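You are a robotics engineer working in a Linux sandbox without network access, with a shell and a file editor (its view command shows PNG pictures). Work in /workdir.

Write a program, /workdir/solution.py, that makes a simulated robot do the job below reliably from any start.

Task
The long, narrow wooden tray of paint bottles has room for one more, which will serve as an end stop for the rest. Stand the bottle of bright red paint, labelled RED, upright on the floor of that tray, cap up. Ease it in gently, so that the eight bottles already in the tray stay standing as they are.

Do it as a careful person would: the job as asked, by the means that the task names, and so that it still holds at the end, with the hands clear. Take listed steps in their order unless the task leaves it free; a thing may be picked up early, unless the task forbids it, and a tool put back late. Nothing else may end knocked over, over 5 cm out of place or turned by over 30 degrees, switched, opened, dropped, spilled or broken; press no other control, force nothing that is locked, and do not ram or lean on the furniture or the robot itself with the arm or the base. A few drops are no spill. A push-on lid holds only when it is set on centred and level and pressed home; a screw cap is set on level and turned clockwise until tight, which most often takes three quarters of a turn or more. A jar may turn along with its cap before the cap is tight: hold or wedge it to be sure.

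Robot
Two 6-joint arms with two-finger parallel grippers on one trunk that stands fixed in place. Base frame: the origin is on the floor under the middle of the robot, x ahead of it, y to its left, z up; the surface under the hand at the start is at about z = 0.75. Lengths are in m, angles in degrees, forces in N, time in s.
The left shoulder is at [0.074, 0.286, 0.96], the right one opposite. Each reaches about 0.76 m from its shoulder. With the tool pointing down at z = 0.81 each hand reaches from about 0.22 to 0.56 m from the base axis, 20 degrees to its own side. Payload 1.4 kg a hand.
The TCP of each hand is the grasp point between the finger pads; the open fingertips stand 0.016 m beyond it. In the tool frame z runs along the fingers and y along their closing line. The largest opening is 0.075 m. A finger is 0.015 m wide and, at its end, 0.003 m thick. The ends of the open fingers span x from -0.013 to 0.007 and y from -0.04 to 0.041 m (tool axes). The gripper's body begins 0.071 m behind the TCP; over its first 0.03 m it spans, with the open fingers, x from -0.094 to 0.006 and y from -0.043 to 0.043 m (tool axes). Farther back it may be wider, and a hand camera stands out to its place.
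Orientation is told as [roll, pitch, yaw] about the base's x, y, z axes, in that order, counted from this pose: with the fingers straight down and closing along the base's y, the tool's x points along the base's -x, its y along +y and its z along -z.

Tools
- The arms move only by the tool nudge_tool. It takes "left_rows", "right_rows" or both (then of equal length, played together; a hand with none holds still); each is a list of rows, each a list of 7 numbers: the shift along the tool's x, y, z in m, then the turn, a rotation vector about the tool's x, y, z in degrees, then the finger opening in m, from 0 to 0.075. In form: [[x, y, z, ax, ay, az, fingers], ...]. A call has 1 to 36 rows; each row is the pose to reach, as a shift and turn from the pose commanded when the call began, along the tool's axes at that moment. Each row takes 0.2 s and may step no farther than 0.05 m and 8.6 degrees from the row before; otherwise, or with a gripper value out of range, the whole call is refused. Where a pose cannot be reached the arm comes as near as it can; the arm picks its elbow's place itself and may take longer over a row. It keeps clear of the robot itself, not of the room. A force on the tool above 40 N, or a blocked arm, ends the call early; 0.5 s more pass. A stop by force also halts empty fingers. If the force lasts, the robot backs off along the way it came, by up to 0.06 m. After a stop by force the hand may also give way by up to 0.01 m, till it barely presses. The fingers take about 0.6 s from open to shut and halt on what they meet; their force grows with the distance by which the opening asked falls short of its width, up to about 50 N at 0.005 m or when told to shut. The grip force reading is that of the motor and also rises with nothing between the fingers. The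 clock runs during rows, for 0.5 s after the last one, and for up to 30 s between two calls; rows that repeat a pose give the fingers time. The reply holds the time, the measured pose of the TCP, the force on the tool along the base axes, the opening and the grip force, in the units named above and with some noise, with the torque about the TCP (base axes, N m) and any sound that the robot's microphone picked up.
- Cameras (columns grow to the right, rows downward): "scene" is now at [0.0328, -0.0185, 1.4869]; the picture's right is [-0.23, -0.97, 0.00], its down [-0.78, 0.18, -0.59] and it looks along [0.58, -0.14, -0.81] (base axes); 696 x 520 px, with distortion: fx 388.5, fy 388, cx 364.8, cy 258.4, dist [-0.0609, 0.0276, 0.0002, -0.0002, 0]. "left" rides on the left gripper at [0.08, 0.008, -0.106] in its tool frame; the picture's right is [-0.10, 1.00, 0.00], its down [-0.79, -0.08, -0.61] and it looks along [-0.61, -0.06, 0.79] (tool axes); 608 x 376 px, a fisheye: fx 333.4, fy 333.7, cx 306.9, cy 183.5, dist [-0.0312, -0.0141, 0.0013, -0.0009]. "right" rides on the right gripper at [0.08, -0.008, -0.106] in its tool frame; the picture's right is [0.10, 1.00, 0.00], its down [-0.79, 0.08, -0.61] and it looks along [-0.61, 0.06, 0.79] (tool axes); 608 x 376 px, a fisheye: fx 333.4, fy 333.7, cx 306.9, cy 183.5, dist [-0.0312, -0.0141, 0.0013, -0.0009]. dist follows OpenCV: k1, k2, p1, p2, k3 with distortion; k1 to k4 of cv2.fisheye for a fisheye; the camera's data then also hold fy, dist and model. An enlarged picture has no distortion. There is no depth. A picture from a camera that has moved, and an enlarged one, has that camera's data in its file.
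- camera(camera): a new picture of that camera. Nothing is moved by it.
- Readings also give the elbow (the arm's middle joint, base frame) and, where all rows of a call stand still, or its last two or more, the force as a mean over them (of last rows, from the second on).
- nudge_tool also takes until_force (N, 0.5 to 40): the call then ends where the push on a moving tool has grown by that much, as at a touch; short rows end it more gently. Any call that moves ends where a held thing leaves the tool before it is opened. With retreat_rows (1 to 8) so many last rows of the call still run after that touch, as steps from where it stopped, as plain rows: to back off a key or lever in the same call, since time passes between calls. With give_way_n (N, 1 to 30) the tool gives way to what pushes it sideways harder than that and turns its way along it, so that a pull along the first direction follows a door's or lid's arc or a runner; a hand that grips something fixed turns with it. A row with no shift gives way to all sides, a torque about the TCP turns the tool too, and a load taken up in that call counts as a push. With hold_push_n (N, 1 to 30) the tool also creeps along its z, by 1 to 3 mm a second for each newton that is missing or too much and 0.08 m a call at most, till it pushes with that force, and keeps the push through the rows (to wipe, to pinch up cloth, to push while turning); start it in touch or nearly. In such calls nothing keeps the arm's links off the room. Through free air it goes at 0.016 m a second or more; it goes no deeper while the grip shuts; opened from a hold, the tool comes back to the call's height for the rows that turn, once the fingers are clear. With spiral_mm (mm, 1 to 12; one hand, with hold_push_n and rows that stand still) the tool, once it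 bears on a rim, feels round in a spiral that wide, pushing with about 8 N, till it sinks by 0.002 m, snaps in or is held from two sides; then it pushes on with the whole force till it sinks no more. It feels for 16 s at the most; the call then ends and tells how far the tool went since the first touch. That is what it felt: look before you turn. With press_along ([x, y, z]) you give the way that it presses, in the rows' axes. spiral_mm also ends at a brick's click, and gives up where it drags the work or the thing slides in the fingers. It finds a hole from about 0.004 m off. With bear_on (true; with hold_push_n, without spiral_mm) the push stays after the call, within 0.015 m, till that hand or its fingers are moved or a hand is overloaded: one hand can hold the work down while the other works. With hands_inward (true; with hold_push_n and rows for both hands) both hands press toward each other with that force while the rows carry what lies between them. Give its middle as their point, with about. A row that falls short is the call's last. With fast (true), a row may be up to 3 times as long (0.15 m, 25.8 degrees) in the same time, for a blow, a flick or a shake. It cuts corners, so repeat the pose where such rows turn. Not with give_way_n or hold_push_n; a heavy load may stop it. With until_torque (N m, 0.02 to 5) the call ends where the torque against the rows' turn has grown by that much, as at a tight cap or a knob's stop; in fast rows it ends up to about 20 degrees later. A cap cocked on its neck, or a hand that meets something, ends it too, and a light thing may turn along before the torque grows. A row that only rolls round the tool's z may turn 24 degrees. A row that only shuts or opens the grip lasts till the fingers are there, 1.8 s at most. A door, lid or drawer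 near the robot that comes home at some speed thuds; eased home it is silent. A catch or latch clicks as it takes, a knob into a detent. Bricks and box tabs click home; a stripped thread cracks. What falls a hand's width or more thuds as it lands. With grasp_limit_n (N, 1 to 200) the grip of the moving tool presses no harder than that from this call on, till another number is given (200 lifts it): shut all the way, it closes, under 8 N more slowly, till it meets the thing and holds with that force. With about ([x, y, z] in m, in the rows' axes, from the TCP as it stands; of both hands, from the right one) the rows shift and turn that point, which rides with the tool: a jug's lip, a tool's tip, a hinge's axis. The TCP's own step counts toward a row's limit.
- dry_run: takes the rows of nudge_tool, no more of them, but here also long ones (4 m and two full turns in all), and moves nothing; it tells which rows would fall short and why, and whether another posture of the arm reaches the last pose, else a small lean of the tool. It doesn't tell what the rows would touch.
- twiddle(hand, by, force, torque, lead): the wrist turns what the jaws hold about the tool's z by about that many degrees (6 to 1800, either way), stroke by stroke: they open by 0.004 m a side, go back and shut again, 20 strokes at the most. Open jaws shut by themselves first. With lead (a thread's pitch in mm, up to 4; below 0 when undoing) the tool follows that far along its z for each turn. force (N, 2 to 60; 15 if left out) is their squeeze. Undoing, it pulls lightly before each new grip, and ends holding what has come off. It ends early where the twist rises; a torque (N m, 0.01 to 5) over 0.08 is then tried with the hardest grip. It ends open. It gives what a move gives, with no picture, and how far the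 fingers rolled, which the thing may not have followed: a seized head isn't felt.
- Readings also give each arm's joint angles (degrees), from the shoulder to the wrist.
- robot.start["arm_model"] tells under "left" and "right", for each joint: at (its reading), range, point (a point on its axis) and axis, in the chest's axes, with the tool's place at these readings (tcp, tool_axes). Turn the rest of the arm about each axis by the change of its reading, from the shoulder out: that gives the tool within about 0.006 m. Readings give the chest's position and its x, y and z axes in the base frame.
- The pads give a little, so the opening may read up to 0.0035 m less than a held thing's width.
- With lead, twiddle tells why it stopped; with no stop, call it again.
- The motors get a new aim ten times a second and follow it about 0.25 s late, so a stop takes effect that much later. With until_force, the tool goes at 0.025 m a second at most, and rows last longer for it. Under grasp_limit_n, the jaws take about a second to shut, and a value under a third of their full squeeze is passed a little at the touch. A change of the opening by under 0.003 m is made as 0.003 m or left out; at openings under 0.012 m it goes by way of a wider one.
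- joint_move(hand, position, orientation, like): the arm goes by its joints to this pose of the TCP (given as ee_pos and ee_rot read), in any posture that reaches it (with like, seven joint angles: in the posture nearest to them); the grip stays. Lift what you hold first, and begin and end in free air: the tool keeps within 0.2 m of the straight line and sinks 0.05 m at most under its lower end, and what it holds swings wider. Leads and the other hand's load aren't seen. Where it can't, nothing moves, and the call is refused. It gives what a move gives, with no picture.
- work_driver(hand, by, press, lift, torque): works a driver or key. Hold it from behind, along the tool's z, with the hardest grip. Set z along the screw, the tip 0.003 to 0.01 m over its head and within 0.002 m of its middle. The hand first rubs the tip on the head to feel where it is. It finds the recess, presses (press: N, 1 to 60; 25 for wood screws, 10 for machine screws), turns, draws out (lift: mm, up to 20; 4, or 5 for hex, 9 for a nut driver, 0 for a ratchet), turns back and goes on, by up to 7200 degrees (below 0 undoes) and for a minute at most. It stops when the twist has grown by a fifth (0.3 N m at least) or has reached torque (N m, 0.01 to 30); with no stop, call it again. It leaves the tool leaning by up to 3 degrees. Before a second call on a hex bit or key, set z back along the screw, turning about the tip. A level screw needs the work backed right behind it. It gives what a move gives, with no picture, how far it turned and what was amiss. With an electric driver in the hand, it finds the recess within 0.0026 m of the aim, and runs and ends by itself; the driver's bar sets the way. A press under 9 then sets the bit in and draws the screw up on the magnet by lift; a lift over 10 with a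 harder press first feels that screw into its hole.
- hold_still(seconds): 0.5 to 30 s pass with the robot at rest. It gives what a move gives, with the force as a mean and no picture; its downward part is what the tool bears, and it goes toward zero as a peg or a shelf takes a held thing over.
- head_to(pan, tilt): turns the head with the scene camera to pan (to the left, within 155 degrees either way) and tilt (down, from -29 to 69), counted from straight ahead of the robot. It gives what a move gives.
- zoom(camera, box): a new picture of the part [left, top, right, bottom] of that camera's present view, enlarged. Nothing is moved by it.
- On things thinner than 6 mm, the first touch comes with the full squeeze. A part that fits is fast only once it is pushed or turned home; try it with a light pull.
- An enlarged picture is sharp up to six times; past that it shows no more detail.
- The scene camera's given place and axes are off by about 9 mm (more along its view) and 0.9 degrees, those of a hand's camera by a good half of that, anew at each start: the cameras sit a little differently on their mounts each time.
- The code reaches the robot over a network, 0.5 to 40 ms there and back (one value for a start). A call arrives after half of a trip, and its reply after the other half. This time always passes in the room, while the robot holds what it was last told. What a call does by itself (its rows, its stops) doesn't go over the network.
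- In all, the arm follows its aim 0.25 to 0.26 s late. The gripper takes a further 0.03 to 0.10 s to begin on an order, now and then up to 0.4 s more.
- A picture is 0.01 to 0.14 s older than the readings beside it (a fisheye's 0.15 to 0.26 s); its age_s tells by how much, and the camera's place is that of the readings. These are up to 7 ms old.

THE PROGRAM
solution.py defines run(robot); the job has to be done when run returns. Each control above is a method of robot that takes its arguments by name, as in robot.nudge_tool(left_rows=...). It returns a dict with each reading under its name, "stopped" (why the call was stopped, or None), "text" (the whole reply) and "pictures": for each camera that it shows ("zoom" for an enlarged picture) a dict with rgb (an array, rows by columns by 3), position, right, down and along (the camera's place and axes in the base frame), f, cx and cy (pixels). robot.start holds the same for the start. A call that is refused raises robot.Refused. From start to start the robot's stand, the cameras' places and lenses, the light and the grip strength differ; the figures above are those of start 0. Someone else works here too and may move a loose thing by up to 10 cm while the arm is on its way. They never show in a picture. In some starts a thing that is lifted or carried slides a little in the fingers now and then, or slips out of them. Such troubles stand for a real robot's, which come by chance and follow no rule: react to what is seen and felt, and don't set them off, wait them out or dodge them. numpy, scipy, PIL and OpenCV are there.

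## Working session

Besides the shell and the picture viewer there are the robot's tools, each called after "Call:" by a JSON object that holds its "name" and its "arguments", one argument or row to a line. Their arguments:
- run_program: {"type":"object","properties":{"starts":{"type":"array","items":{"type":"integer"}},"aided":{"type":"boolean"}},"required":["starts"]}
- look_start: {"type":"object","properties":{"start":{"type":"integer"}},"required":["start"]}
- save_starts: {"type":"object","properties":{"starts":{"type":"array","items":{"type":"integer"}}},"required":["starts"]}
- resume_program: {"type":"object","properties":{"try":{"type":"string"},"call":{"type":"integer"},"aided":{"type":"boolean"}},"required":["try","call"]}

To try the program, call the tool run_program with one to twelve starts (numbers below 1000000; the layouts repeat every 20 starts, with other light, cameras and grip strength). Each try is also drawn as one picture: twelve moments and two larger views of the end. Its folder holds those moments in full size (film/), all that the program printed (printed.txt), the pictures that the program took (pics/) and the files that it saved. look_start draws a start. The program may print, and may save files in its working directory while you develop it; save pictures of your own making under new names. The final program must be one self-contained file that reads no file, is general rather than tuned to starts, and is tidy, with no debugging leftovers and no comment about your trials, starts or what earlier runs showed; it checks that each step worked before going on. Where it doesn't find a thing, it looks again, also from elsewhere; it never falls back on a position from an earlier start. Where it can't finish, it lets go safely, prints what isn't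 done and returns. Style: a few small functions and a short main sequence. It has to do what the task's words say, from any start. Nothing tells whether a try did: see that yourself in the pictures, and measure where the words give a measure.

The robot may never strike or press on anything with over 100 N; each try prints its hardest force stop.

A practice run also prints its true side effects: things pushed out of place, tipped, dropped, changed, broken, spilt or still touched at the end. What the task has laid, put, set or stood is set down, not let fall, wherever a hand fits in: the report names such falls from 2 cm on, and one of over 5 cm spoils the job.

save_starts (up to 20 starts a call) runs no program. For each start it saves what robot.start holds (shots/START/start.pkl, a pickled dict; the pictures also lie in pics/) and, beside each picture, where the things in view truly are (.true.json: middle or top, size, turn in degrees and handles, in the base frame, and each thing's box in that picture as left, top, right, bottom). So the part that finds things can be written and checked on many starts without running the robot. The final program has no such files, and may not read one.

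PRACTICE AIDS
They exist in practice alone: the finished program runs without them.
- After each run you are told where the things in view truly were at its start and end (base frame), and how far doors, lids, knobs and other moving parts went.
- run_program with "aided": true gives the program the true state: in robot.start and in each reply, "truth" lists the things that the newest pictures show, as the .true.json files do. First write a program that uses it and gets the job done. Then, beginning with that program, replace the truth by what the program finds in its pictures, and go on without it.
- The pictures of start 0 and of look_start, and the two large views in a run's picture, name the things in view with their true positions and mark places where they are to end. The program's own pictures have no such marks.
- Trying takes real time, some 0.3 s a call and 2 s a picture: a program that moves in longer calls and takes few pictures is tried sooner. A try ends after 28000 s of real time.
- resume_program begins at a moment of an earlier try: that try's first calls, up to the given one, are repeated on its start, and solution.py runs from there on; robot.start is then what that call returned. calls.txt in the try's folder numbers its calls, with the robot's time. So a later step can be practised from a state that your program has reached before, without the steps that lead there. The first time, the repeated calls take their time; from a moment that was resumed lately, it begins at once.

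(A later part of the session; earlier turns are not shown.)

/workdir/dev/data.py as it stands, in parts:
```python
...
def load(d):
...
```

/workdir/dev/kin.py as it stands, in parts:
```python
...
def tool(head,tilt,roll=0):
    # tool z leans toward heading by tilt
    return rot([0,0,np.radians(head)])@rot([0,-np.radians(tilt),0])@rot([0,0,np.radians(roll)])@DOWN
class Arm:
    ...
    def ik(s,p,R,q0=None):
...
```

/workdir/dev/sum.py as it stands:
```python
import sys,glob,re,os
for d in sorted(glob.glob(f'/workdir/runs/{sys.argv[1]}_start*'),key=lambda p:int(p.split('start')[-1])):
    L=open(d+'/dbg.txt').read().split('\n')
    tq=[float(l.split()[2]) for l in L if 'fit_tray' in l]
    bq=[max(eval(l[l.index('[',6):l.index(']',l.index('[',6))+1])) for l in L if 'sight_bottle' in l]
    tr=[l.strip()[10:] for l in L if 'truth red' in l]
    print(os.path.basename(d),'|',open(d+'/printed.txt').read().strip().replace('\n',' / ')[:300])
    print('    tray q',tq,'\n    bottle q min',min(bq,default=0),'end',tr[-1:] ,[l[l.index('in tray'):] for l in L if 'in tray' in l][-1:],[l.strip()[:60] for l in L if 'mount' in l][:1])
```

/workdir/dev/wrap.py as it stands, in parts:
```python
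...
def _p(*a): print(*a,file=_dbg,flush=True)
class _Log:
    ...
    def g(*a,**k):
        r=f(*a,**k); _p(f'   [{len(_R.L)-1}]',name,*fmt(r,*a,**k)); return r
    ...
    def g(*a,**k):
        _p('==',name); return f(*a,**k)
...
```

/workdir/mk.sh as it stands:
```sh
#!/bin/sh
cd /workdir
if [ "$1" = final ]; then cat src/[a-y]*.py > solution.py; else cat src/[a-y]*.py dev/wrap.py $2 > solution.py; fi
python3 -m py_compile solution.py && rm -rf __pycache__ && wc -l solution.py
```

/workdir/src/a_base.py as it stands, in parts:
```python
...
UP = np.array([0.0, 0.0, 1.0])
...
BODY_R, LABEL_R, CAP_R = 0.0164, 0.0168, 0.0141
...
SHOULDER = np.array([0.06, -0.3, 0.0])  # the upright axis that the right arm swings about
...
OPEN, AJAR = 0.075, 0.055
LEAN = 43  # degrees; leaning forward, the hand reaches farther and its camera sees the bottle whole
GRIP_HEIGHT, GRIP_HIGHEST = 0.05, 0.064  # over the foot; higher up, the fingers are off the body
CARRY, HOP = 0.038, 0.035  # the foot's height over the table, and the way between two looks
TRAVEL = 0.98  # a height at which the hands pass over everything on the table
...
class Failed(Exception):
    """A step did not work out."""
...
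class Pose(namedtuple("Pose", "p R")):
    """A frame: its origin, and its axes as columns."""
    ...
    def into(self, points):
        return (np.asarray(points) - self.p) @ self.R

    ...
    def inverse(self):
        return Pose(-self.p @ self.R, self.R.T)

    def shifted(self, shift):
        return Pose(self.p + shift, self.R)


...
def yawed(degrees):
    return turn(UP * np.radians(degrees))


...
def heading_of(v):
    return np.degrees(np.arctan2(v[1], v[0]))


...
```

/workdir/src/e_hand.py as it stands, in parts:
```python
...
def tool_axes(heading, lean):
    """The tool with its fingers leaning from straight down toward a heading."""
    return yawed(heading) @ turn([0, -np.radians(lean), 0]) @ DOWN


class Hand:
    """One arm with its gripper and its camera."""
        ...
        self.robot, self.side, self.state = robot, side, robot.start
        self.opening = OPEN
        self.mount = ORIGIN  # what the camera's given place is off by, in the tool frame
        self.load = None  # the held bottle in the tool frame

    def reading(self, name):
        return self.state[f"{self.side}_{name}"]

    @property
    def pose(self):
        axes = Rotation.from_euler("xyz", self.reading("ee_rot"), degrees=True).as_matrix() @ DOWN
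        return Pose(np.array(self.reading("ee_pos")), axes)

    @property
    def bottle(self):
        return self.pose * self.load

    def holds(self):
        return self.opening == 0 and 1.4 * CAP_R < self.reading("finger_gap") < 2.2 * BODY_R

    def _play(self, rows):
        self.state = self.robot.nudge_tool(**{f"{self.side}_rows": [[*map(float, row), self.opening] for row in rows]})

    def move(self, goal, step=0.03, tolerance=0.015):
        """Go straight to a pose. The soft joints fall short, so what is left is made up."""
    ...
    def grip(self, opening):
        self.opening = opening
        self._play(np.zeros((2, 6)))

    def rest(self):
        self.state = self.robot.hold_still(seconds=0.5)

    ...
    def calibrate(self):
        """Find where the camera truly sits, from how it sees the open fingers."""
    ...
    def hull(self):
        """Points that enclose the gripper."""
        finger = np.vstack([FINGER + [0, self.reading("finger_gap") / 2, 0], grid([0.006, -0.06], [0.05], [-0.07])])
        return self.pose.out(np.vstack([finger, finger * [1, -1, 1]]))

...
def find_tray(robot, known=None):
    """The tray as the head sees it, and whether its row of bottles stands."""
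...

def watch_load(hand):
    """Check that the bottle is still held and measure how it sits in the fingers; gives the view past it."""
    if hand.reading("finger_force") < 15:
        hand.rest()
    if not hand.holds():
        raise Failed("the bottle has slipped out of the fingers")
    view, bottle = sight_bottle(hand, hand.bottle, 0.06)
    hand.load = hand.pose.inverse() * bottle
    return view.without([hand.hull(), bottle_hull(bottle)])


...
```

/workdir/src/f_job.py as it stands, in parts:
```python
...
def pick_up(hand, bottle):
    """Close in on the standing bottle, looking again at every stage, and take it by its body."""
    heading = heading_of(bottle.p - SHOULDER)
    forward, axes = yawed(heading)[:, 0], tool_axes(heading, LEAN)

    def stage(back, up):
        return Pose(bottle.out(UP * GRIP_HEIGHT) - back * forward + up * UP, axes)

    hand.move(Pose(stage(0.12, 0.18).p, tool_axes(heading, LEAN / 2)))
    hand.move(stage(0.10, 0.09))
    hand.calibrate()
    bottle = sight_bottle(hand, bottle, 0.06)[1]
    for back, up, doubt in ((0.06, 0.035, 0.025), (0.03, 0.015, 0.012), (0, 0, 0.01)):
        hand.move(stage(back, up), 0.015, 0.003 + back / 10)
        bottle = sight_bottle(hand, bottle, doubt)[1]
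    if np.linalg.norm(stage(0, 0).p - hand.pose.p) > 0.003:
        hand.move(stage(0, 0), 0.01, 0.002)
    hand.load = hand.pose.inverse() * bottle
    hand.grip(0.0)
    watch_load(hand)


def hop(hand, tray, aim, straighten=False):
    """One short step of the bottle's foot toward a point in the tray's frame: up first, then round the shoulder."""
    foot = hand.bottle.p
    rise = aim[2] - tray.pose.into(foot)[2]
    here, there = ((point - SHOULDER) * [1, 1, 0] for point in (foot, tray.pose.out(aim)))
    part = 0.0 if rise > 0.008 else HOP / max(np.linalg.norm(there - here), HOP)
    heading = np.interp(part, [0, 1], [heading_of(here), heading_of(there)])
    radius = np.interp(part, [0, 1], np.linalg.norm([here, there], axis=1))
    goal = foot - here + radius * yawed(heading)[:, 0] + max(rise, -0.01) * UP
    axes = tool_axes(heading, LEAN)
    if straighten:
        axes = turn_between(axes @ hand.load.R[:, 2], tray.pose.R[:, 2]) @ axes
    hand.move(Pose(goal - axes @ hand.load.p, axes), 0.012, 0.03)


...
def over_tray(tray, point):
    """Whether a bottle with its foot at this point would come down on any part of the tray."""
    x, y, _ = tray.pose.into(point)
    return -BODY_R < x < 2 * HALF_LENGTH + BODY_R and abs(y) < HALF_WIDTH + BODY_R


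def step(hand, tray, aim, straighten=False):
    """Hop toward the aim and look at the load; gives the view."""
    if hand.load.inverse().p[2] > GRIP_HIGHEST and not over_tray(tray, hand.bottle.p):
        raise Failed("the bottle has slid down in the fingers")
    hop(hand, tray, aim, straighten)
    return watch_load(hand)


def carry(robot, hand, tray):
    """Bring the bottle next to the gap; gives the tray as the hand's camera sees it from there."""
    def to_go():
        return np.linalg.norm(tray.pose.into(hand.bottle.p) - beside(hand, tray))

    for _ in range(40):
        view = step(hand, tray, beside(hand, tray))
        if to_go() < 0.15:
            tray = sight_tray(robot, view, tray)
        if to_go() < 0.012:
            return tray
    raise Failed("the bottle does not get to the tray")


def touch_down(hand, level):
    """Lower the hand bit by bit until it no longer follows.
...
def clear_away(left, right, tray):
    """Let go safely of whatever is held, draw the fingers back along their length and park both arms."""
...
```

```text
truly, at the start (base frame, m): red paint bottle middle [0.44, -0.359, 0.793], turned 111.0 degrees; bottle tray top [0.495, 0.212, 0.754], turned -135.0 degrees; brown paint flip lid middle [0.416, 0.133, 0.849], turned to -0.0 degrees (shut 0.0, open 150.0); brown paint bottle cap middle [0.416, 0.133, 0.836], turned -135.0 degrees; black paint flip lid middle [0.445, 0.162, 0.849], turned to -0.0 degrees (shut 0.0, open 150.0); black paint bottle cap middle [0.445, 0.162, 0.836], turned -135.0 degrees; brown paint bottle middle [0.416, 0.133, 0.797], turned -135.0 degrees; white paint flip lid middle [0.474, 0.191, 0.849], turned to -0.0 degrees (shut 0.0, open 150.0); black paint bottle middle [0.445, 0.162,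 0.797], turned -135.0 degrees; white paint bottle cap middle [0.474, 0.191, 0.836], turned -135.0 degrees; white paint bottle middle [0.474, 0.191, 0.797], turned -135.0 degrees; rubber stamp middle [0.191, -0.728, 0.913], turned -125.0 degrees; pink paint flip lid middle [0.502, 0.22, 0.849], turned to -0.0 degrees (shut 0.0, open 150.0); rose window painting middle [0.344, -0.459, 0.758], turned -138.0 degrees; pink paint bottle cap middle [0.503, 0.22, 0.836], turned -135.0 degrees; pink paint bottle middle [0.503, 0.22, 0.797], turned -135.0 degrees
truly, at the end (base frame, m): red paint bottle middle [0.383, 0.099, 0.797], turned 168.0 degrees; rubber stamp middle [0.191, -0.728, 0.913], turned -125.0 degrees; rose window painting middle [0.344, -0.459, 0.758], turned -138.0 degrees; yellow paint flip lid middle [0.515, -0.432, 0.845], turned to -0.0 degrees (shut 0.0, open 150.0); yellow paint bottle cap middle [0.515, -0.432, 0.832], turned -178.0 degrees; orange-tipped pen middle [0.401, -0.351, 0.755], turned 119.0 degrees; orange-tipped pen cap middle [0.433, -0.397, 0.755], turned 118.0 degrees; short dotting tool middle [0.461, -0.561, 0.754], turned -17.0 degrees; yellow paint bottle middle [0.515, -0.432, 0.793], turned -178.0 degrees; teal paint flip lid middle [0.536, -0.365, 0.845], turned to -0.0 degrees (shut 0.0, open 150.0); teal paint bottle cap middle [0.536, -0.365, 0.832], turned 143.0 degrees; mount-board title card middle [0.088, -0.795, 0.881], turned -139.0 degrees; teal paint bottle middle [0.536, -0.365, 0.793], turned 143.0 degrees; red-tipped pen middle [0.54, -0.513, 0.755], turned 143.0 degrees; ink pad lid middle [0.18, -0.859, 0.894], turned to -0.0 degrees (shut 0.0, open 175.0); ink pad middle [0.18, -0.859, 0.886], turned -135.0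 degrees
truly, parts that move: brown paint flip lid turns from 0 (shut) to 150 (open) degrees: -0 at the start, -0 to -0 on the way, -0 at the end; black paint flip lid turns from 0 (shut) to 150 (open) degrees: -0 at the start, -0 to -0 on the way, -0 at the end; white paint flip lid turns from 0 (shut) to 150 (open) degrees: -0 at the start, -0 to -0 on the way, -0 at the end; pink paint flip lid turns from 0 (shut) to 150 (open) degrees: -0 at the start, -0 to -0 on the way, -0 at the end; red paint flip lid turns from 0 (shut) to 150 (open) degrees: -0 at the start, -0 to -0 on the way, -0 at the end; yellow paint flip lid turns from 0 (shut) to 150 (open) degrees: -0 at the start, -0 to -0 on the way, -0 at the end; teal paint flip lid turns from 0 (shut) to 150 (open) degrees: -0 at the start, -0 to -0 on the way, -0 at the end; purple paint flip lid turns from 0 (shut) to 150 (open) degrees: -0 at the start, -0 to -0 on the way, -0 at the end
The red bottle stands in the tray.

start 50: the program ran to its end; ended at 69 s after 82 calls; force stops 0; side effects: none; picture: runs/009_start50/film.png
truly, at the start (base frame, m): red paint bottle middle [0.476, -0.324, 0.793], turned 111.0 degrees; bottle tray top [0.53, 0.247, 0.754], turned -135.0 degrees; rubber stamp middle [0.226, -0.693, 0.913], turned -125.0 degrees; rose window painting middle [0.379, -0.424, 0.758], turned -138.0 degrees; short dotting tool middle [0.496, -0.526, 0.754], turned -17.0 degrees; brown paint flip lid middle [0.451, 0.169, 0.849], turned to -0.0 degrees (shut 0.0, open 150.0); brown paint bottle cap middle [0.451, 0.168, 0.836], turned -135.0 degrees; black paint flip lid middle [0.48, 0.198, 0.849], turned to -0.0 degrees (shut 0.0, open 150.0); red paint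 flip lid middle [0.476, -0.324, 0.845], turned to -0.0 degrees (shut 0.0, open 150.0); brown paint bottle middle [0.451, 0.168, 0.797], turned -135.0 degrees; black paint bottle cap middle [0.48, 0.197, 0.836], turned -135.0 degrees; red paint bottle cap middle [0.476, -0.324, 0.832], turned 111.0 degrees; yellow paint flip lid middle [0.55, -0.396, 0.845], turned to -0.0 degrees (shut 0.0, open 150.0); yellow paint bottle cap middle [0.55, -0.397, 0.832], turned -178.0 degrees; orange-tipped pen cap middle [0.471, -0.361, 0.755], turned 119.0 degrees; card drawer middle [0.179, -0.767, 0.771], slid to 0.0 (shut 0.0, open 0.24)
truly, at the end (base frame, m): red paint bottle middle [0.416, 0.133, 0.797], turned 162.0 degrees; rubber stamp middle [0.226, -0.693, 0.913], turned -125.0 degrees; rose window painting middle [0.379, -0.424, 0.758], turned -138.0 degrees; mount-board title card middle [0.124, -0.76, 0.881], turned -139.0 degrees; yellow paint flip lid middle [0.55, -0.396, 0.845], turned to -0.0 degrees (shut 0.0, open 150.0); short dotting tool middle [0.496, -0.526, 0.754], turned -17.0 degrees; orange-tipped pen middle [0.435, -0.317, 0.755], turned 125.0 degrees; orange-tipped pen cap middle [0.468, -0.362, 0.755], turned 124.0 degrees; ink pad lid middle [0.215, -0.823, 0.894], turned to -0.0 degrees (shut 0.0, open 175.0); yellow paint bottle cap middle [0.55, -0.397, 0.832], turned -178.0 degrees; ink pad middle [0.216, -0.824, 0.886], turned -135.0 degrees; card drawer middle [0.179, -0.767, 0.771], slid to 0.0 (shut 0.0, open 0.24); yellow paint bottle middle [0.55, -0.397, 0.793], turned -178.0 degrees; teal paint flip lid middle [0.571, -0.33, 0.845], turned to -0.0 degrees (shut 0.0, open 150.0); white paint flip lid middle [0.509, 0.226, 0.849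], turned to -0.0 degrees (shut 0.0, open 150.0); black paint flip lid middle [0.48, 0.197, 0.849], turned to -0.0 degrees (shut 0.0, open 150.0)
truly, parts that move: brown paint flip lid turns from 0 (shut) to 150 (open) degrees: -0 at the start, -0 to -0 on the way, -0 at the end; black paint flip lid turns from 0 (shut) to 150 (open) degrees: -0 at the start, -0 to -0 on the way, -0 at the end; red paint flip lid turns from 0 (shut) to 150 (open) degrees: -0 at the start, -0 to -0 on the way, -0 at the end; yellow paint flip lid turns from 0 (shut) to 150 (open) degrees: -0 at the start, -0 to -0 on the way, -0 at the end; card drawer slides from 0 (shut) to 240 (open) mm: 0 at the start, 0 to 0 on the way, 0 at the end; teal paint flip lid turns from 0 (shut) to 150 (open) degrees: -0 at the start, -0 to -0 on the way, -0 at the end; white paint flip lid turns from 0 (shut) to 150 (open) degrees: -0 at the start, -0 to -0 on the way, -0 at the end; pink paint flip lid turns from 0 (shut) to 150 (open) degrees: -0 at the start, -0 to -0 on the way, -0 at the end
The red bottle stands in the tray.

start 51: the program ran to its end; ended at 74 s after 85 calls; force stops 0; side effects: none; picture: runs/009_start51/film.png
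truly, at the start (base frame, m): red paint bottle middle [0.476, -0.253, 0.793], turned 111.0 degrees; bottle tray top [0.53, 0.318, 0.754], turned -135.0 degrees; rubber stamp middle [0.226, -0.622, 0.913], turned -125.0 degrees; brown paint flip lid middle [0.451, 0.239, 0.849], turned to -0.0 degrees (shut 0.0, open 150.0); brown paint bottle cap middle [0.451, 0.239, 0.836], turned -135.0 degrees; black paint flip lid middle [0.48, 0.268, 0.849], turned to -0.0 degrees (shut 0.0, open 150.0); rose window painting middle [0.379, -0.353, 0.758], turned -138.0 degrees; brown paint bottle middle [0.451, 0.239, 0.797], turned -135.0 degrees; black paint bottle cap middle [0.48, 0.268, 0.836], turned -135.0 degrees; black paint bottle middle [0.48, 0.268, 0.797], turned -135.0 degrees; white paint flip lid middle [0.509, 0.297, 0.849], turned to -0.0 degrees (shut 0.0, open 150.0); white paint bottle cap middle [0.509, 0.297, 0.836], turned -135.0 degrees; mount-board title card middle [0.124, -0.689, 0.881], turned -139.0 degrees; short dotting tool middle [0.496, -0.455, 0.754], turned -17.0 degrees; red paint flip lid middle [0.476, -0.253, 0.845], turned to -0.0 degrees (shut 0.0, open 150.0); red paint bottle cap middle [0.476, -0.253, 0.832], turned 111.0 degrees
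truly, at the end (base frame, m): red paint bottle middle [0.418, 0.214, 0.797], turned 163.0 degrees; rubber stamp middle [0.226, -0.622, 0.913], turned -125.0 degrees; mount-board title card middle [0.124, -0.689, 0.881], turned -139.0 degrees; ink pad lid middle [0.215, -0.753, 0.894], turned to -0.0 degrees (shut 0.0, open 175.0); ink pad middle [0.216, -0.753, 0.886], turned -135.0 degrees; rose window painting middle [0.379, -0.353, 0.758], turned -138.0 degrees; card drawer middle [0.179, -0.697, 0.771], slid to 0.0 (shut 0.0, open 0.24); black paint flip lid middle [0.48, 0.268, 0.849], turned to -0.0 degrees (shut 0.0, open 150.0); brown paint flip lid middle [0.451, 0.239, 0.849], turned to -0.0 degrees (shut 0.0, open 150.0); red paint flip lid middle [0.418, 0.214, 0.849], turned to -0.0 degrees (shut 0.0, open 150.0); short dotting tool middle [0.496, -0.455, 0.754], turned -17.0 degrees; white paint flip lid middle [0.509, 0.297, 0.849], turned to -0.0 degrees (shut 0.0, open 150.0); black paint bottle cap middle [0.48, 0.268, 0.836], turned -135.0 degrees; red paint bottle cap middle [0.418, 0.214, 0.836], turned 163.0 degrees; brown paint bottle cap middle [0.451, 0.239, 0.836], turned -135.0 degrees; white paint bottle cap middle [0.509, 0.297, 0.836], turned -135.0 degrees
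truly, parts that move: brown paint flip lid turns from 0 (shut) to 150 (open) degrees: -0 at the start, -0 to -0 on the way, -0 at the end; black paint flip lid turns from 0 (shut) to 150 (open) degrees: -0 at the start, -0 to -0 on the way, -0 at the end; white paint flip lid turns from 0 (shut) to 150 (open) degrees: -0 at the start, -0 to -0 on the way, -0 at the end; red paint flip lid turns from 0 (shut) to 150 (open) degrees: -0 at the start, -0 to -0 on the way, -0 at the end; ink pad lid turns from 0 (shut) to 175 (open) degrees: -0 at the start, -0 to -0 on the way, -0 at the end; yellow paint flip lid turns from 0 (shut) to 150 (open) degrees: -0 at the start, -0 to -0 on the way, -0 at the end; card drawer slides from 0 (shut) to 240 (open) mm: 0 at the start, 0 to 0 on the way, 0 at the end; teal paint flip lid turns from 0 (shut) to 150 (open) degrees: -0 at the start, -0 to -0 on the way, -0 at the end
The red bottle stands in the tray.
```

```bash
cd /workdir && cp -r src src_v8 && cat > dev/marg.py <<'E'
import sys,glob,pickle,numpy as np
np.set_printoptions(precision=0,suppress=True,linewidth=200)
u=np.array([1,1,0])/2**.5; v=np.array([-1,1,0])/2**.5
for d in sorted(sum((glob.glob(f'/workdir/runs/{a}_start*') for a in sys.argv[1:]),[]),key=lambda p:int(p.split('start')[-1])):
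    L=pickle.load(open(d+'/log.pkl','rb')); path=[]; H={}
    for c,k,o in L:
        for t in o.get('truth',[]) or []:
            H.setdefault(t['name'],[]).append(t)
    br=np.array(H['brown paint bottle'][0]['centre']); o=br-u*.0955; o[2]=.793
    P=[(np.array([(np.array(t['centre'])-o)@a for a in (u,v,np.array([0,0,1]))])*1000,t['tilt']) for t in H['red paint bottle']]
    cross=[p[2] for p,t in P if -60<p[1]<-10 and p[0]>-20]
    desc=[p for p,t in P if abs(p[1])<=12 and p[0]>0 and p[2]<30]
    carry=[p[2] for p,t in P if p[1]<-60 and p[2]>3]
    moved={n:round(1000*np.linalg.norm(np.array(h[-1]['centre'])-h[0]['centre'])) for n,h in H.items() if 'centre' in h[0] and 'centre' in h[-1] and not n.startswith('red paint') and not n.endswith(('cap','lid'))}
    print(d.split('/')[-1],'carry z',round(min(carry)),round(max(carry)),'cross z',np.array(cross),'desc x',np.array([min(p[0] for p in desc),max(p[0] for p in desc)]),'y',np.array([min(p[1] for p in desc),max(p[1] for p in desc)]),'tilt',max(t for p,t in P),{n:m for n,m in moved.items() if m>1})
E
python3 dev/marg.py 008 009; python3 dev/sum.py 009 | grep -v "^009" | cut -c1-150 | awk 'NR%2==1'; grep -v "fit_tray" runs/009_start47/dbg.txt | grep -B14 -A22 "put_down" | cut -c1-170
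```

```text
008_start30 carry z 26 42 cross z [36. 36.] desc x [40. 44.] y [-0.  1.] tilt 2 {'orange-tipped pen': 4}
008_start31 carry z 27 43 cross z [37. 37.] desc x [42. 48.] y [1. 4.] tilt 5 {'orange-tipped pen': 7}
008_start32 carry z 28 41 cross z [35. 35.] desc x [42. 47.] y [1. 2.] tilt 3 {'orange-tipped pen': 4}
008_start33 carry z 23 45 cross z [32. 32.] desc x [37. 47.] y [-8.  1.] tilt 2 {'orange-tipped pen': 9}
008_start34 carry z 23 43 cross z [37. 37.] desc x [42. 46.] y [-1.  2.] tilt 2 {'orange-tipped pen': 10}
008_start35 carry z 31 43 cross z [37. 37.] desc x [40. 44.] y [-4.  4.] tilt 1 {}
009_start40 carry z 30 44 cross z [37. 37.] desc x [40. 44.] y [-1.  1.] tilt 2 {}
009_start41 carry z 27 42 cross z [31. 31.] desc x [40. 47.] y [-3.  3.] tilt 2 {'orange-tipped pen': 2}
009_start42 carry z 27 41 cross z [36. 36.] desc x [41. 44.] y [1. 2.] tilt 2 {'orange-tipped pen': 8}
009_start43 carry z 29 42 cross z [38. 38.] desc x [37. 47.] y [1. 1.] tilt 1 {}
009_start44 carry z 27 42 cross z [36. 36.] desc x [42. 45.] y [-0.  1.] tilt 4 {'orange-tipped pen': 6}
009_start45 carry z 26 41 cross z [37. 37.] desc x [40. 45.] y [-3.  3.] tilt 4 {'orange-tipped pen': 9}
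009_start46 carry z 27 40 cross z [36. 36.] desc x [42. 45.] y [1. 3.] tilt 2 {'orange-tipped pen': 3}
009_start47 carry z 3 42 cross z [32. 32.] desc x [35. 47.] y [-5. -1.] tilt 3 {'orange-tipped pen': 3}
009_start48 carry z 31 47 cross z [37. 37.] desc x [38. 42.] y [-2.  0.] tilt 2 {}
009_start49 carry z 26 42 cross z [32. 32.] desc x [42. 48.] y [-1.  3.] tilt 3 {'orange-tipped pen': 6}
009_start50 carry z 26 41 cross z [37. 37.] desc x [41. 46.] y [-0.  1.] tilt 2 {'orange-tipped pen': 9}
009_start51 carry z 31 43 cross z [38. 38.] desc x [45. 54.] y [4. 6.] tilt 4 {}
    tray q [0.64, 0.16, 0.63, 0.57, 0.53, 0.49, 0.51, 0.58, 0.5, 0.54, 0.43, 0.57, 0.5, 0.44, 0.66] 
    tray q [0.65, 0.21, 0.53, 0.51, 0.51, 0.48, 0.45, 0.55, 0.48, 0.51, 0.57, 0.46, 0.34, 0.68] 
    tray q [0.66, 0.18, 0.54, 0.55, 0.52, 0.52, 0.51, 0.58, 0.59, 0.46, 0.46, 0.49, 0.49, 0.52, 0.68] 
    tray q [0.63, 0.09, 0.56, 0.57, 0.53, 0.49, 0.52, 0.63, 0.48, 0.52, 0.54, 0.56, 0.43, 0.66] 
    tray q [0.62, 0.16, 0.56, 0.55, 0.53, 0.51, 0.55, 0.62, 0.58, 0.55, 0.55, 0.63, 0.63, 0.57, 0.65] 
    tray q [0.65, 0.17, 0.54, 0.5, 0.53, 0.53, 0.58, 0.58, 0.44, 0.52, 0.53, 0.46, 0.44, 0.67] 
    tray q [0.64, 0.18, 0.65, 0.6, 0.55, 0.54, 0.5, 0.61, 0.59, 0.61, 0.58, 0.59, 0.48, 0.68] 
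    tray q [0.63, 0.12, 0.62, 0.52, 0.5, 0.47, 0.45, 0.49, 0.54, 0.57, 0.58, 0.51, 0.59, 0.6, 0.61, 0.48, 0.31, 0.34, 0.67] 
    tray q [0.63, 0.17, 0.44, 0.47, 0.48, 0.48, 0.51, 0.51, 0.42, 0.4, 0.39, 0.34, 0.65] 
    tray q [0.66, 0.15, 0.49, 0.5, 0.46, 0.45, 0.46, 0.51, 0.56, 0.48, 0.41, 0.46, 0.46, 0.41, 0.39, 0.42, 0.69] 
    tray q [0.65, 0.19, 0.59, 0.55, 0.55, 0.53, 0.56, 0.61, 0.51, 0.53, 0.48, 0.53, 0.46, 0.46, 0.68] 
    tray q [0.65, 0.17, 0.47, 0.46, 0.48, 0.47, 0.52, 0.54, 0.49, 0.44, 0.45, 0.35, 0.34, 0.66] 
      truth red [0.476, -0.322, 0.793] 0
[23] right t 21.5 at [ 482.  -324.6  797.6] err [ 0.7 -0.6  0.2] rot [0.0, -43.2, -2.8] gap 0.0286 52.0 
   [24] sight_bottle [0.52, 0.52] [ 479.1 -326.3  747.2] axis [-0.4  2.9] tcp in bottle [ 3.2 -0.9 50.4] load axis 2.9 42.7
== carry
   hop from [-250.2 -361.8    0. ]
      truth red [0.475, -0.324, 0.793] 2
[25] right t 22.9 at [ 478.  -325.5  824.6] err [ -4.2  -0.8 -11. ] rot [-0.5, -41.8, -2.9] gap 0.0277 51.6 
      truth red [0.475, -0.323, 0.793] 2
   [26] sight_bottle [0.65, 0.65] [ 474.9 -326.2  768.7] axis [-2.2  1.7] tcp in bottle [ 5.3 -0.9 55.7] load axis 1.2 39.5
   hop from [-253.2 -358.7   21.5]
      truth red [0.474, -0.323, 0.809] 2
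[27] right t 24.0 at [ 476.6 -325.3  840.1] err [-0.2  0.5 -1. ] rot [-0.2, -42.4, -3.5] gap 0.0274 52.1 
   [28] sight_bottle [0.33, 0.71] [ 476.8 -325.7  763.3] axis [-0.   0.6] tcp in bottle [-0.2 -0.4 76.8] load axis 0.5 42.3
== clear_away
== put_down
== touch_down
      truth red [0.475, -0.323, 0.809] 2
[29] right t 24.9 at [ 476.9 -325.2  840.1] err [0.3 0.1 4. ] rot [-0.2, -42.5, -3.4] gap 0.0274 51.8 
      truth red [0.477, -0.323, 0.811] 2
[30] right t 25.6 at [ 479.3 -325.6  841.5] err [ 2.7 -0.3  5.4] rot [-0.2, -43.1, -3.4] gap 0.0274 51.9 
      truth red [0.477, -0.323, 0.808] 2
[31] right t 26.4 at [ 478.8 -325.2  838.9] err [2.2 0.1 1.4] rot [-0.1, -42.9, -3.6] gap 0.0274 52.5 
      truth red [0.473, -0.323, 0.804] 2
[32] right t 27.1 at [ 475.4 -325.1  835.1] err [-1.2  0.2  0.2] rot [0.0, -42.4, -3.7] gap 0.0274 51.3 
      truth red [0.474, -0.323, 0.798] 2
[33] right t 27.8 at [ 476.  -325.6  829. ] err [-0.6 -0.3 -2.1] rot [0.0, -42.1, -3.7] gap 0.0274 52.3 
      truth red [0.475, -0.323, 0.796] 2
[34] right t 28.5 at [ 477.7 -325.   826.6] err [1.1 0.3 1.6] rot [0.0, -42.4, -3.7] gap 0.0274 51.7 
      truth red [0.476, -0.323, 0.793] 2
[35] right t 29.2 at [ 477.6 -325.6  824.1] err [ 1.  -0.3  1.5] rot [-0.2, -42.7, -3.5] gap 0.0274 52.0 
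      truth red [0.478, -0.323, 0.793] 2
[36] right t 30.0 at [ 479.3 -325.2  824.1] err [2.7 0.1 4. ] rot [-0.3, -43.4, -3.4] gap 0.0274 51.7 
      truth red [0.478, -0.324, 0.793] 2
[37] right t 30.9 at [ 479.1 -326.   823.9] err [ 2.5 -0.7  3.8] rot [-0.1, -43.4, -3.6] gap 0.0274 52.2 
      truth red [0.479, -0.322, 0.793] 0
[38] right t 32.0 at [ 476.8 -326.   818.1] err [-2.3  0.  -5.8] rot [-0.2, -42.6, -3.6] gap 0.0554 0.2 
[39] right t 33.8 at [ 424.4 -322.6  874. ] err [ 1.6 -0.3 -3. ] rot [-0.2, -42.3, -3.6] gap 0.0554 0.0 
```

```bash
cd /workdir && cat dev/kin.py; sed -n 1,30p dev/reach.py; grep -E "^\[(1[0-9]|2[0-3])\]" runs/009_start40/dbg.txt | cut -c1-150
```

```text
import numpy as np
from scipy.spatial.transform import Rotation as Rot
from scipy.optimize import least_squares
DOWN=np.diag([-1.,1,-1])
def rot(v): return Rot.from_rotvec(v).as_matrix()
def rpy(r): return Rot.from_euler('xyz',r,degrees=True).as_matrix()@DOWN
def tool(head,tilt,roll=0):
    # tool z leans toward heading by tilt
    return rot([0,0,np.radians(head)])@rot([0,-np.radians(tilt),0])@rot([0,0,np.radians(roll)])@DOWN
class Arm:
    def __init__(s,start,hand):
        m=start['arm_model'][hand]; k=[0,1,3,4,5,6]
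        C=np.array(start['chest axes']).T; c=np.array(start['chest position'])
        s.at=np.array(m['at'])[k]; s.rng=np.array(m['range'])[k]
        s.pt=np.array(m['point'])[k]@C.T+c; s.ax=np.array(m['axis'])[k]@C.T
        s.ax/=np.linalg.norm(s.ax,axis=1)[:,None]
        s.tcp=C@np.array(m['tcp'])+c; s.R=Rot.from_matrix(C@np.array(m['tool_axes']).T).as_matrix()
    def fk(s,q,full=False):
        R=np.eye(3); t=np.zeros(3); P=[];A=[]
        for p,a,d in zip(s.pt,s.ax,np.radians(q-s.at)):
            P.append(R@p+t);A.append(R@a)
            r=rot(a*d); t=t+R@(p-r@p); R=R@r
        if full: return R@s.tcp+t,R@s.R,np.array(P),np.array(A)
        return R@s.tcp+t,R@s.R
    def ik(s,p,R,q0=None):
        q=np.array(s.at if q0 is None else q0,float)
        for i in range(60):
            pp,RR,P,A=s.fk(q,True)
            e=np.r_[p-pp,0.2*Rot.from_matrix(R@RR.T).as_rotvec()]
            if np.linalg.norm(e)<1e-4: break
            J=np.vstack([np.cross(A,pp-P).T,0.2*A.T])
            dq=np.degrees(np.linalg.solve(J.T@J+1e-5*np.eye(6),J.T@e))
            dq*=min(1,20/np.abs(dq).max())
            q=np.clip(q+dq,s.rng[:,0],s.rng[:,1])
        return q,np.linalg.norm(e)
import pickle,sys
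sys.path.insert(0,'dev')
from kin import *
np.set_printoptions(precision=1,suppress=True,linewidth=150)
d=pickle.load(open('shots/0/start.pkl','rb'))
A=Arm(d,'right')
u=np.array([-1,-1,0])/2**.5
for name,p in [('red0',[.44,-.359]),('red1',[.476,-.324]),('red2',[.476,-.253])]+[('slot%d'%i,np.array(c)+u[:2]*.16) for i,c in enumerate([[.495,.212],[.53,.247],[.53,.318]])]:
    head=np.degrees(np.arctan2(p[1]+.3,p[0]-.06))
    print(name,p,'head',round(head),'r',np.hypot(p[1]+.3,p[0]-.06))
    for tilt in [0,15,25,30,35,40,45,55]:
        o=[]
        for z in (.81,.88):
            q,e=A.ik(np.array([*p,z]),tool(head,tilt))
            o.append(f'{q} {e*1000:.1f}')
        print('   ',tilt,*o)
[10] right t 12.1 at [ 321.9 -327.2  979.9] err [-0.4  3.9 -1.5] rot [0.4, -21.4, -6.3] gap 0.075 0.0 
[11] right t 13.4 at [ 345.1 -333.4  893.8] err [3.  0.1 2.4] rot [0.0, -43.2, -7.1] gap 0.075 0.0 
[14] right t 15.4 at [ 379.4 -346.3  820.6] err [-3.  -0.9  0.7] rot [-0.2, -42.8, -7.2] gap 0.075 0.0 
[16] right t 16.7 at [ 410.6 -352.5  802. ] err [-3.7 -1.3 -0.5] rot [-0.1, -42.6, -7.0] gap 0.075 0.0 
[18] right t 17.9 at [ 445.  -357.2  789.5] err [ 1.5 -0.2  0.2] rot [0.0, -43.1, -6.8] gap 0.075 0.1 
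[20] right t 19.4 at [ 445.1 -357.4  789. ] err [ 0.1 -0.2 -0.5] rot [0.0, -43.1, -6.6] gap 0.0295 50.0 
[22] right t 20.8 at [ 439.8 -356.7  819.3] err [-5.4  0.8 -7.7] rot [0.0, -42.0, -8.2] gap 0.0295 50.1 
```

```bash
cd /workdir && cat > dev/reach2.py <<'E'
import pickle,sys
sys.path.insert(0,'dev')
from kin import *
np.set_printoptions(precision=0,suppress=True,linewidth=150)
A=Arm(pickle.load(open('shots/0/start.pkl','rb')),'right')
print('r  : lean range feasible at z')
for r in (.14,.16,.18,.2,.22,.24,.26,.28,.3,.34,.5,.54,.58,.6,.62,.64,.66,.68,.7):
    o=[]
    for z in (.79,.83,.89,.98):
        ok=[];q=None
        for t in range(0,80,2):
            q1,e=A.ik(np.array([.06+r,-.3,z]),tool(0,t),q)
            if e<1e-3: ok.append(t); q=q1
        o.append(f'{z}: {min(ok) if ok else None}-{max(ok) if ok else None}')
    print(r,*o,sep='   ')
for r in (.28,.18): print(A.ik(np.array([.06+r,-.3,.89 if r<.2 else .8]),tool(0,43)))
E
python3 dev/reach2.py
```

```text
r  : lean range feasible at z
0.14   0.79: 0-26   0.83: 0-38   0.89: 0-50   0.98: 0-62
0.16   0.79: 0-28   0.83: 0-40   0.89: 0-54   0.98: 0-64
0.18   0.79: 0-32   0.83: 0-40   0.89: 0-58   0.98: 0-70
0.2   0.79: 0-36   0.83: 0-44   0.89: 0-60   0.98: 0-74
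0.22   0.79: 0-40   0.83: 0-46   0.89: 0-60   0.98: 0-78
0.24   0.79: 0-44   0.83: 0-50   0.89: 0-62   0.98: 0-78
0.26   0.79: 0-50   0.83: 0-54   0.89: 0-64   0.98: 0-78
0.28   0.79: 0-56   0.83: 0-58   0.89: 0-66   0.98: 0-78
0.3   0.79: 0-62   0.83: 0-64   0.89: 0-70   0.98: 0-78
0.34   0.79: 0-66   0.83: 0-72   0.89: 0-78   0.98: 0-78
0.5   0.79: 4-78   0.83: 6-78   0.89: 10-78   0.98: 20-78
0.54   0.79: 14-78   0.83: 14-78   0.89: 18-78   0.98: 28-78
0.58   0.79: 22-78   0.83: 24-78   0.89: 28-78   0.98: 36-78
0.6   0.79: 28-78   0.83: 28-78   0.89: 32-78   0.98: 40-78
0.62   0.79: 32-78   0.83: 34-78   0.89: 36-36   0.98: 44-78
0.64   0.79: 36-36   0.83: 38-78   0.89: 42-78   0.98: 48-48
0.66   0.79: 42-78   0.83: 44-78   0.89: 46-78   0.98: 54-78
0.68   0.79: 48-78   0.83: 48-78   0.89: 52-78   0.98: 58-78
0.7   0.79: 54-78   0.83: 54-78   0.89: 56-78   0.98: 64-78
(array([  0.,   0., 163., -27.,  90.,   0.]), np.float64(4.722042380706362e-05))
(array([  0., -58., 163.,  32.,  90.,   0.]), np.float64(3.1468393648786274e-05))
```

```bash
cd /workdir && for d in runs/008_start3? runs/009_start4?; do echo $(basename $d) $(grep -A3 -m1 "== carry" $d/dbg.txt | grep -o "err \[[^]]*\] rot \[[^]]*\]") $(grep -B12 -A9 -m1 "== carry" $d/dbg.txt | grep "truth red" | cut -c17-); done
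```

```text
008_start30 err [ -5. 1.3 -11.4] rot [0.0, -41.3, -3.3] [0.47, -0.321, 0.819] 2 [0.473, -0.321, 0.834] 0
008_start31 err [ -5.1 -0.6 -10.9] rot [0.2, -41.5, 6.5] [0.476, -0.253, 0.793] 1 [0.47, -0.254, 0.82] 2 [0.474, -0.254, 0.835] 1
008_start32 err [-4.4 -0. -9. ] rot [-0.1, -41.8, -8.3] [0.44, -0.361, 0.793] 0 [0.436, -0.36, 0.821] 1 [0.439, -0.361, 0.833] 0
008_start33 err [ -8.2 0.8 -14. ] rot [0.1, -40.9, -4.2] [0.466, -0.323, 0.816] 2 [0.466, -0.323, 0.817] 2 [0.466, -0.323, 0.831] 0
008_start34 err [ -9.8 -1.8 -14. ] rot [-0.3, -41.1, 6.5] [0.476, -0.255, 0.793] 0 [0.465, -0.256, 0.816] 2 [0.469, -0.254, 0.834] 0 [0.468, -0.254, 0.834] 0
008_start35 err [-2.8 1.3 -7.5] rot [-0.2, -42.0, -8.8] [0.441, -0.358, 0.793] 0 [0.438, -0.357, 0.824] 1 [0.45, -0.332, 0.832] 0
009_start40 err [-5.4 0.8 -7.7] rot [0.0, -42.0, -8.2] [0.441, -0.356, 0.793] 0 [0.435, -0.357, 0.823] 1 [0.449, -0.328, 0.832] 0
009_start41 err [ -4.3 -0.3 -10.3] rot [0.4, -41.7, -3.7] [0.476, -0.322, 0.793] 0 [0.472, -0.322, 0.82] 2 [0.475, -0.323, 0.833] 1
009_start42 err [-5.4 -0.2 -9.9] rot [0.0, -41.6, 6.9] [0.476, -0.255, 0.793] 0 [0.47, -0.255, 0.82] 2 [0.474, -0.254, 0.834] 0
009_start43 err [-2.8 -0.4 -8.4] rot [0.4, -42.1, -9.1] [0.441, -0.358, 0.793] 0 [0.438, -0.358, 0.822] 1 [0.441, -0.359, 0.835] 0
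009_start44 err [ -4.2 -0.2 -10. ] rot [-0.1, -41.2, -3.2] [0.476, -0.325, 0.793] 0 [0.471, -0.324, 0.82] 2 [0.473, -0.324, 0.834] 0
009_start45 err [ -6.4 -1.2 -11.9] rot [0.1, -41.4, 6.1] [0.469, -0.254, 0.819] 2 [0.472, -0.253, 0.834] 1
009_start46 err [ -5.9 0.8 -10.6] rot [0.2, -41.4, -8.9] [0.44, -0.36, 0.793] 0 [0.433, -0.359, 0.82] 1 [0.433, -0.36, 0.82] 1 [0.436, -0.361, 0.833] 1
009_start47 err [ -4.2 -0.8 -11. ] rot [-0.5, -41.8, -2.9] [0.476, -0.322, 0.793] 0 [0.475, -0.324, 0.793] 2 [0.475, -0.323, 0.793] 2 [0.474, -0.323, 0.809] 2
009_start48 err [-6.3 -0.8 -5.7] rot [-0.2, -41.8, 7.2] [0.469, -0.254, 0.824] 1 [0.484, -0.226, 0.84] 1
009_start49 err [ -7.4 -1.5 -11.7] rot [-0.3, -41.4, -8.8] [0.439, -0.358, 0.793] 1 [0.432, -0.358, 0.819] 3 [0.434, -0.357, 0.833] 2
```

```bash
cd /workdir && python3 - <<'E'
def sub(f,a,b):
    s=open(f).read(); assert s.count(a)==1,(f,a,s.count(a)); open(f,'w').write(s.replace(a,b))
def between(f,a,b,new):
    s=open(f).read(); i=s.index(a); j=s.index(b,i) if b else len(s); open(f,'w').write(s[:i]+new+s[j:])
f='src/f_job.py'
sub(f,'''    hand.move(Pose(stage(0.12, 0.18).p, tool_axes(heading, LEAN / 2)))
    hand.move(stage(0.10, 0.09))
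    hand.calibrate()
''','''    hand.move(stage(0.12, 0.18))
    hand.move(stage(0.10, 0.09))
    hand.calibrate()
    hand.grip(AJAR)
''')
sub(f,'''    hand.grip(0.0)
    watch_load(hand)
''','''    hand.grip(0.0)
    watch_load(hand, hand.gap)
''')
sub(f,'''    goal = foot - here + radius * yawed(heading)[:, 0] + max(rise, -0.01) * UP
''','''    outward = 0.15 * max(rise, 0)  # a rising hand is drawn inward by the joints' friction
    goal = foot - here + (radius + outward) * yawed(heading)[:, 0] + max(rise, -0.01) * UP
''')
between(f,'def step(','def carry(','''def step(hand, tray, aim, straighten=False):
    """Hop toward the aim and look at the load; gives the view.

    A bottle that has slid down to the table is taken anew. Elsewhere it might not stand, so it is kept if it can be.
    """
    landed = tray.pose.into(hand.bottle.p)[2] < 0.009
    if hand.load.inverse().p[2] > (BODY_GRIP if landed else CAP_GRIP) and not over_tray(tray, hand.bottle.p):
        raise Failed("the bottle has slid down in the fingers")
    gap = hand.gap
    hop(hand, tray, aim, straighten)
    return watch_load(hand, gap)


''')
sub('src/a_base.py','''GRIP_HEIGHT, GRIP_HIGHEST = 0.05, 0.064  # over the foot; higher up, the fingers are off the body
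''','''GRIP_HEIGHT = 0.05  # over the foot
BODY_GRIP, CAP_GRIP = 0.064, 0.088  # the highest grips that still hold the body, and the cap
''')
f='src/e_hand.py'
sub(f,'''    def holds(self):
        return self.opening == 0 and 1.4 * CAP_R < self.reading("finger_gap") < 2.2 * BODY_R
''','''    @property
    def gap(self):
        return self.reading("finger_gap")

    def holds(self):
        return self.opening == 0 and 1.4 * CAP_R < self.gap < 2.2 * BODY_R
''')
sub(f,'self.reading("finger_gap") / 2','self.gap / 2')
sub(f,'def watch_load(hand):','def watch_load(hand, gap_before):')
sub(f,'''    if hand.reading("finger_force") < 15:
        hand.rest()
''','''    if hand.reading("finger_force") < 15 or abs(hand.gap - gap_before) > 0.0005:
        hand.rest()
''')
E
./mk.sh; grep -o "gap 0.0[0-9]*" runs/009_start4[0-3]/dbg.txt | uniq -c | awk '{printf "%s×%s ",$1,$3}'
```

```text
852 solution.py
8×0.075 24×0.0295 2×0.0555 3×0.075 8×0.075 25×0.0286 2×0.0546 1×0.075 2×0.0745 9×0.075 27×0.0288 2×0.0548 1×0.075 2×0.0748 8×0.075 25×0.0295 2×0.0545 3×0.075 
```

```bash
cd /workdir && cat > dev/x_moved.py <<'E'
_run1=_run
def _run(robot):
    global find_bottle
    OFF=[(.05,.012),(.04,-.05),(-.02,.075),(.04,.12),(-.09,.07),(.0,.035)]
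    import os,re
    k=int(abs(robot.start['right_ee_pos'][0])*1e4)%len(OFF); print('offset',OFF[k])
    left,right=Hand(robot,'left'),Hand(robot,'right'); clear_away(left,right,None)
    tray=find_tray(robot)[0]; b=find_bottle(robot,tray); pick_up(right,b); lv=right.bottle.p[2]
    right.move(right.pose.shifted(UP*.04),.012); g=right.pose.shifted(np.r_[OFF[k],0])
    right.move(Pose(g.p,tool_axes(heading_of(g.p-SHOULDER),LEAN)),.012,.004); touch_down(right,lv); right.grip(AJAR); clear_away(left,right,None)
    robot.start=robot.hold_still(seconds=.5)
    real=find_bottle; n=[0]
    def fake(r,t):
        n[0]+=1
        return b if n[0]==1 else real(r,t)
    find_bottle=fake
    _p('#### job'); _run1(robot)
E
cat > dev/x_cap.py <<'E'
GRIP_HEIGHT=.077; BODY_GRIP=.088
E
./mk.sh dev dev/x_cap.py
```

```text
853 solution.py
```

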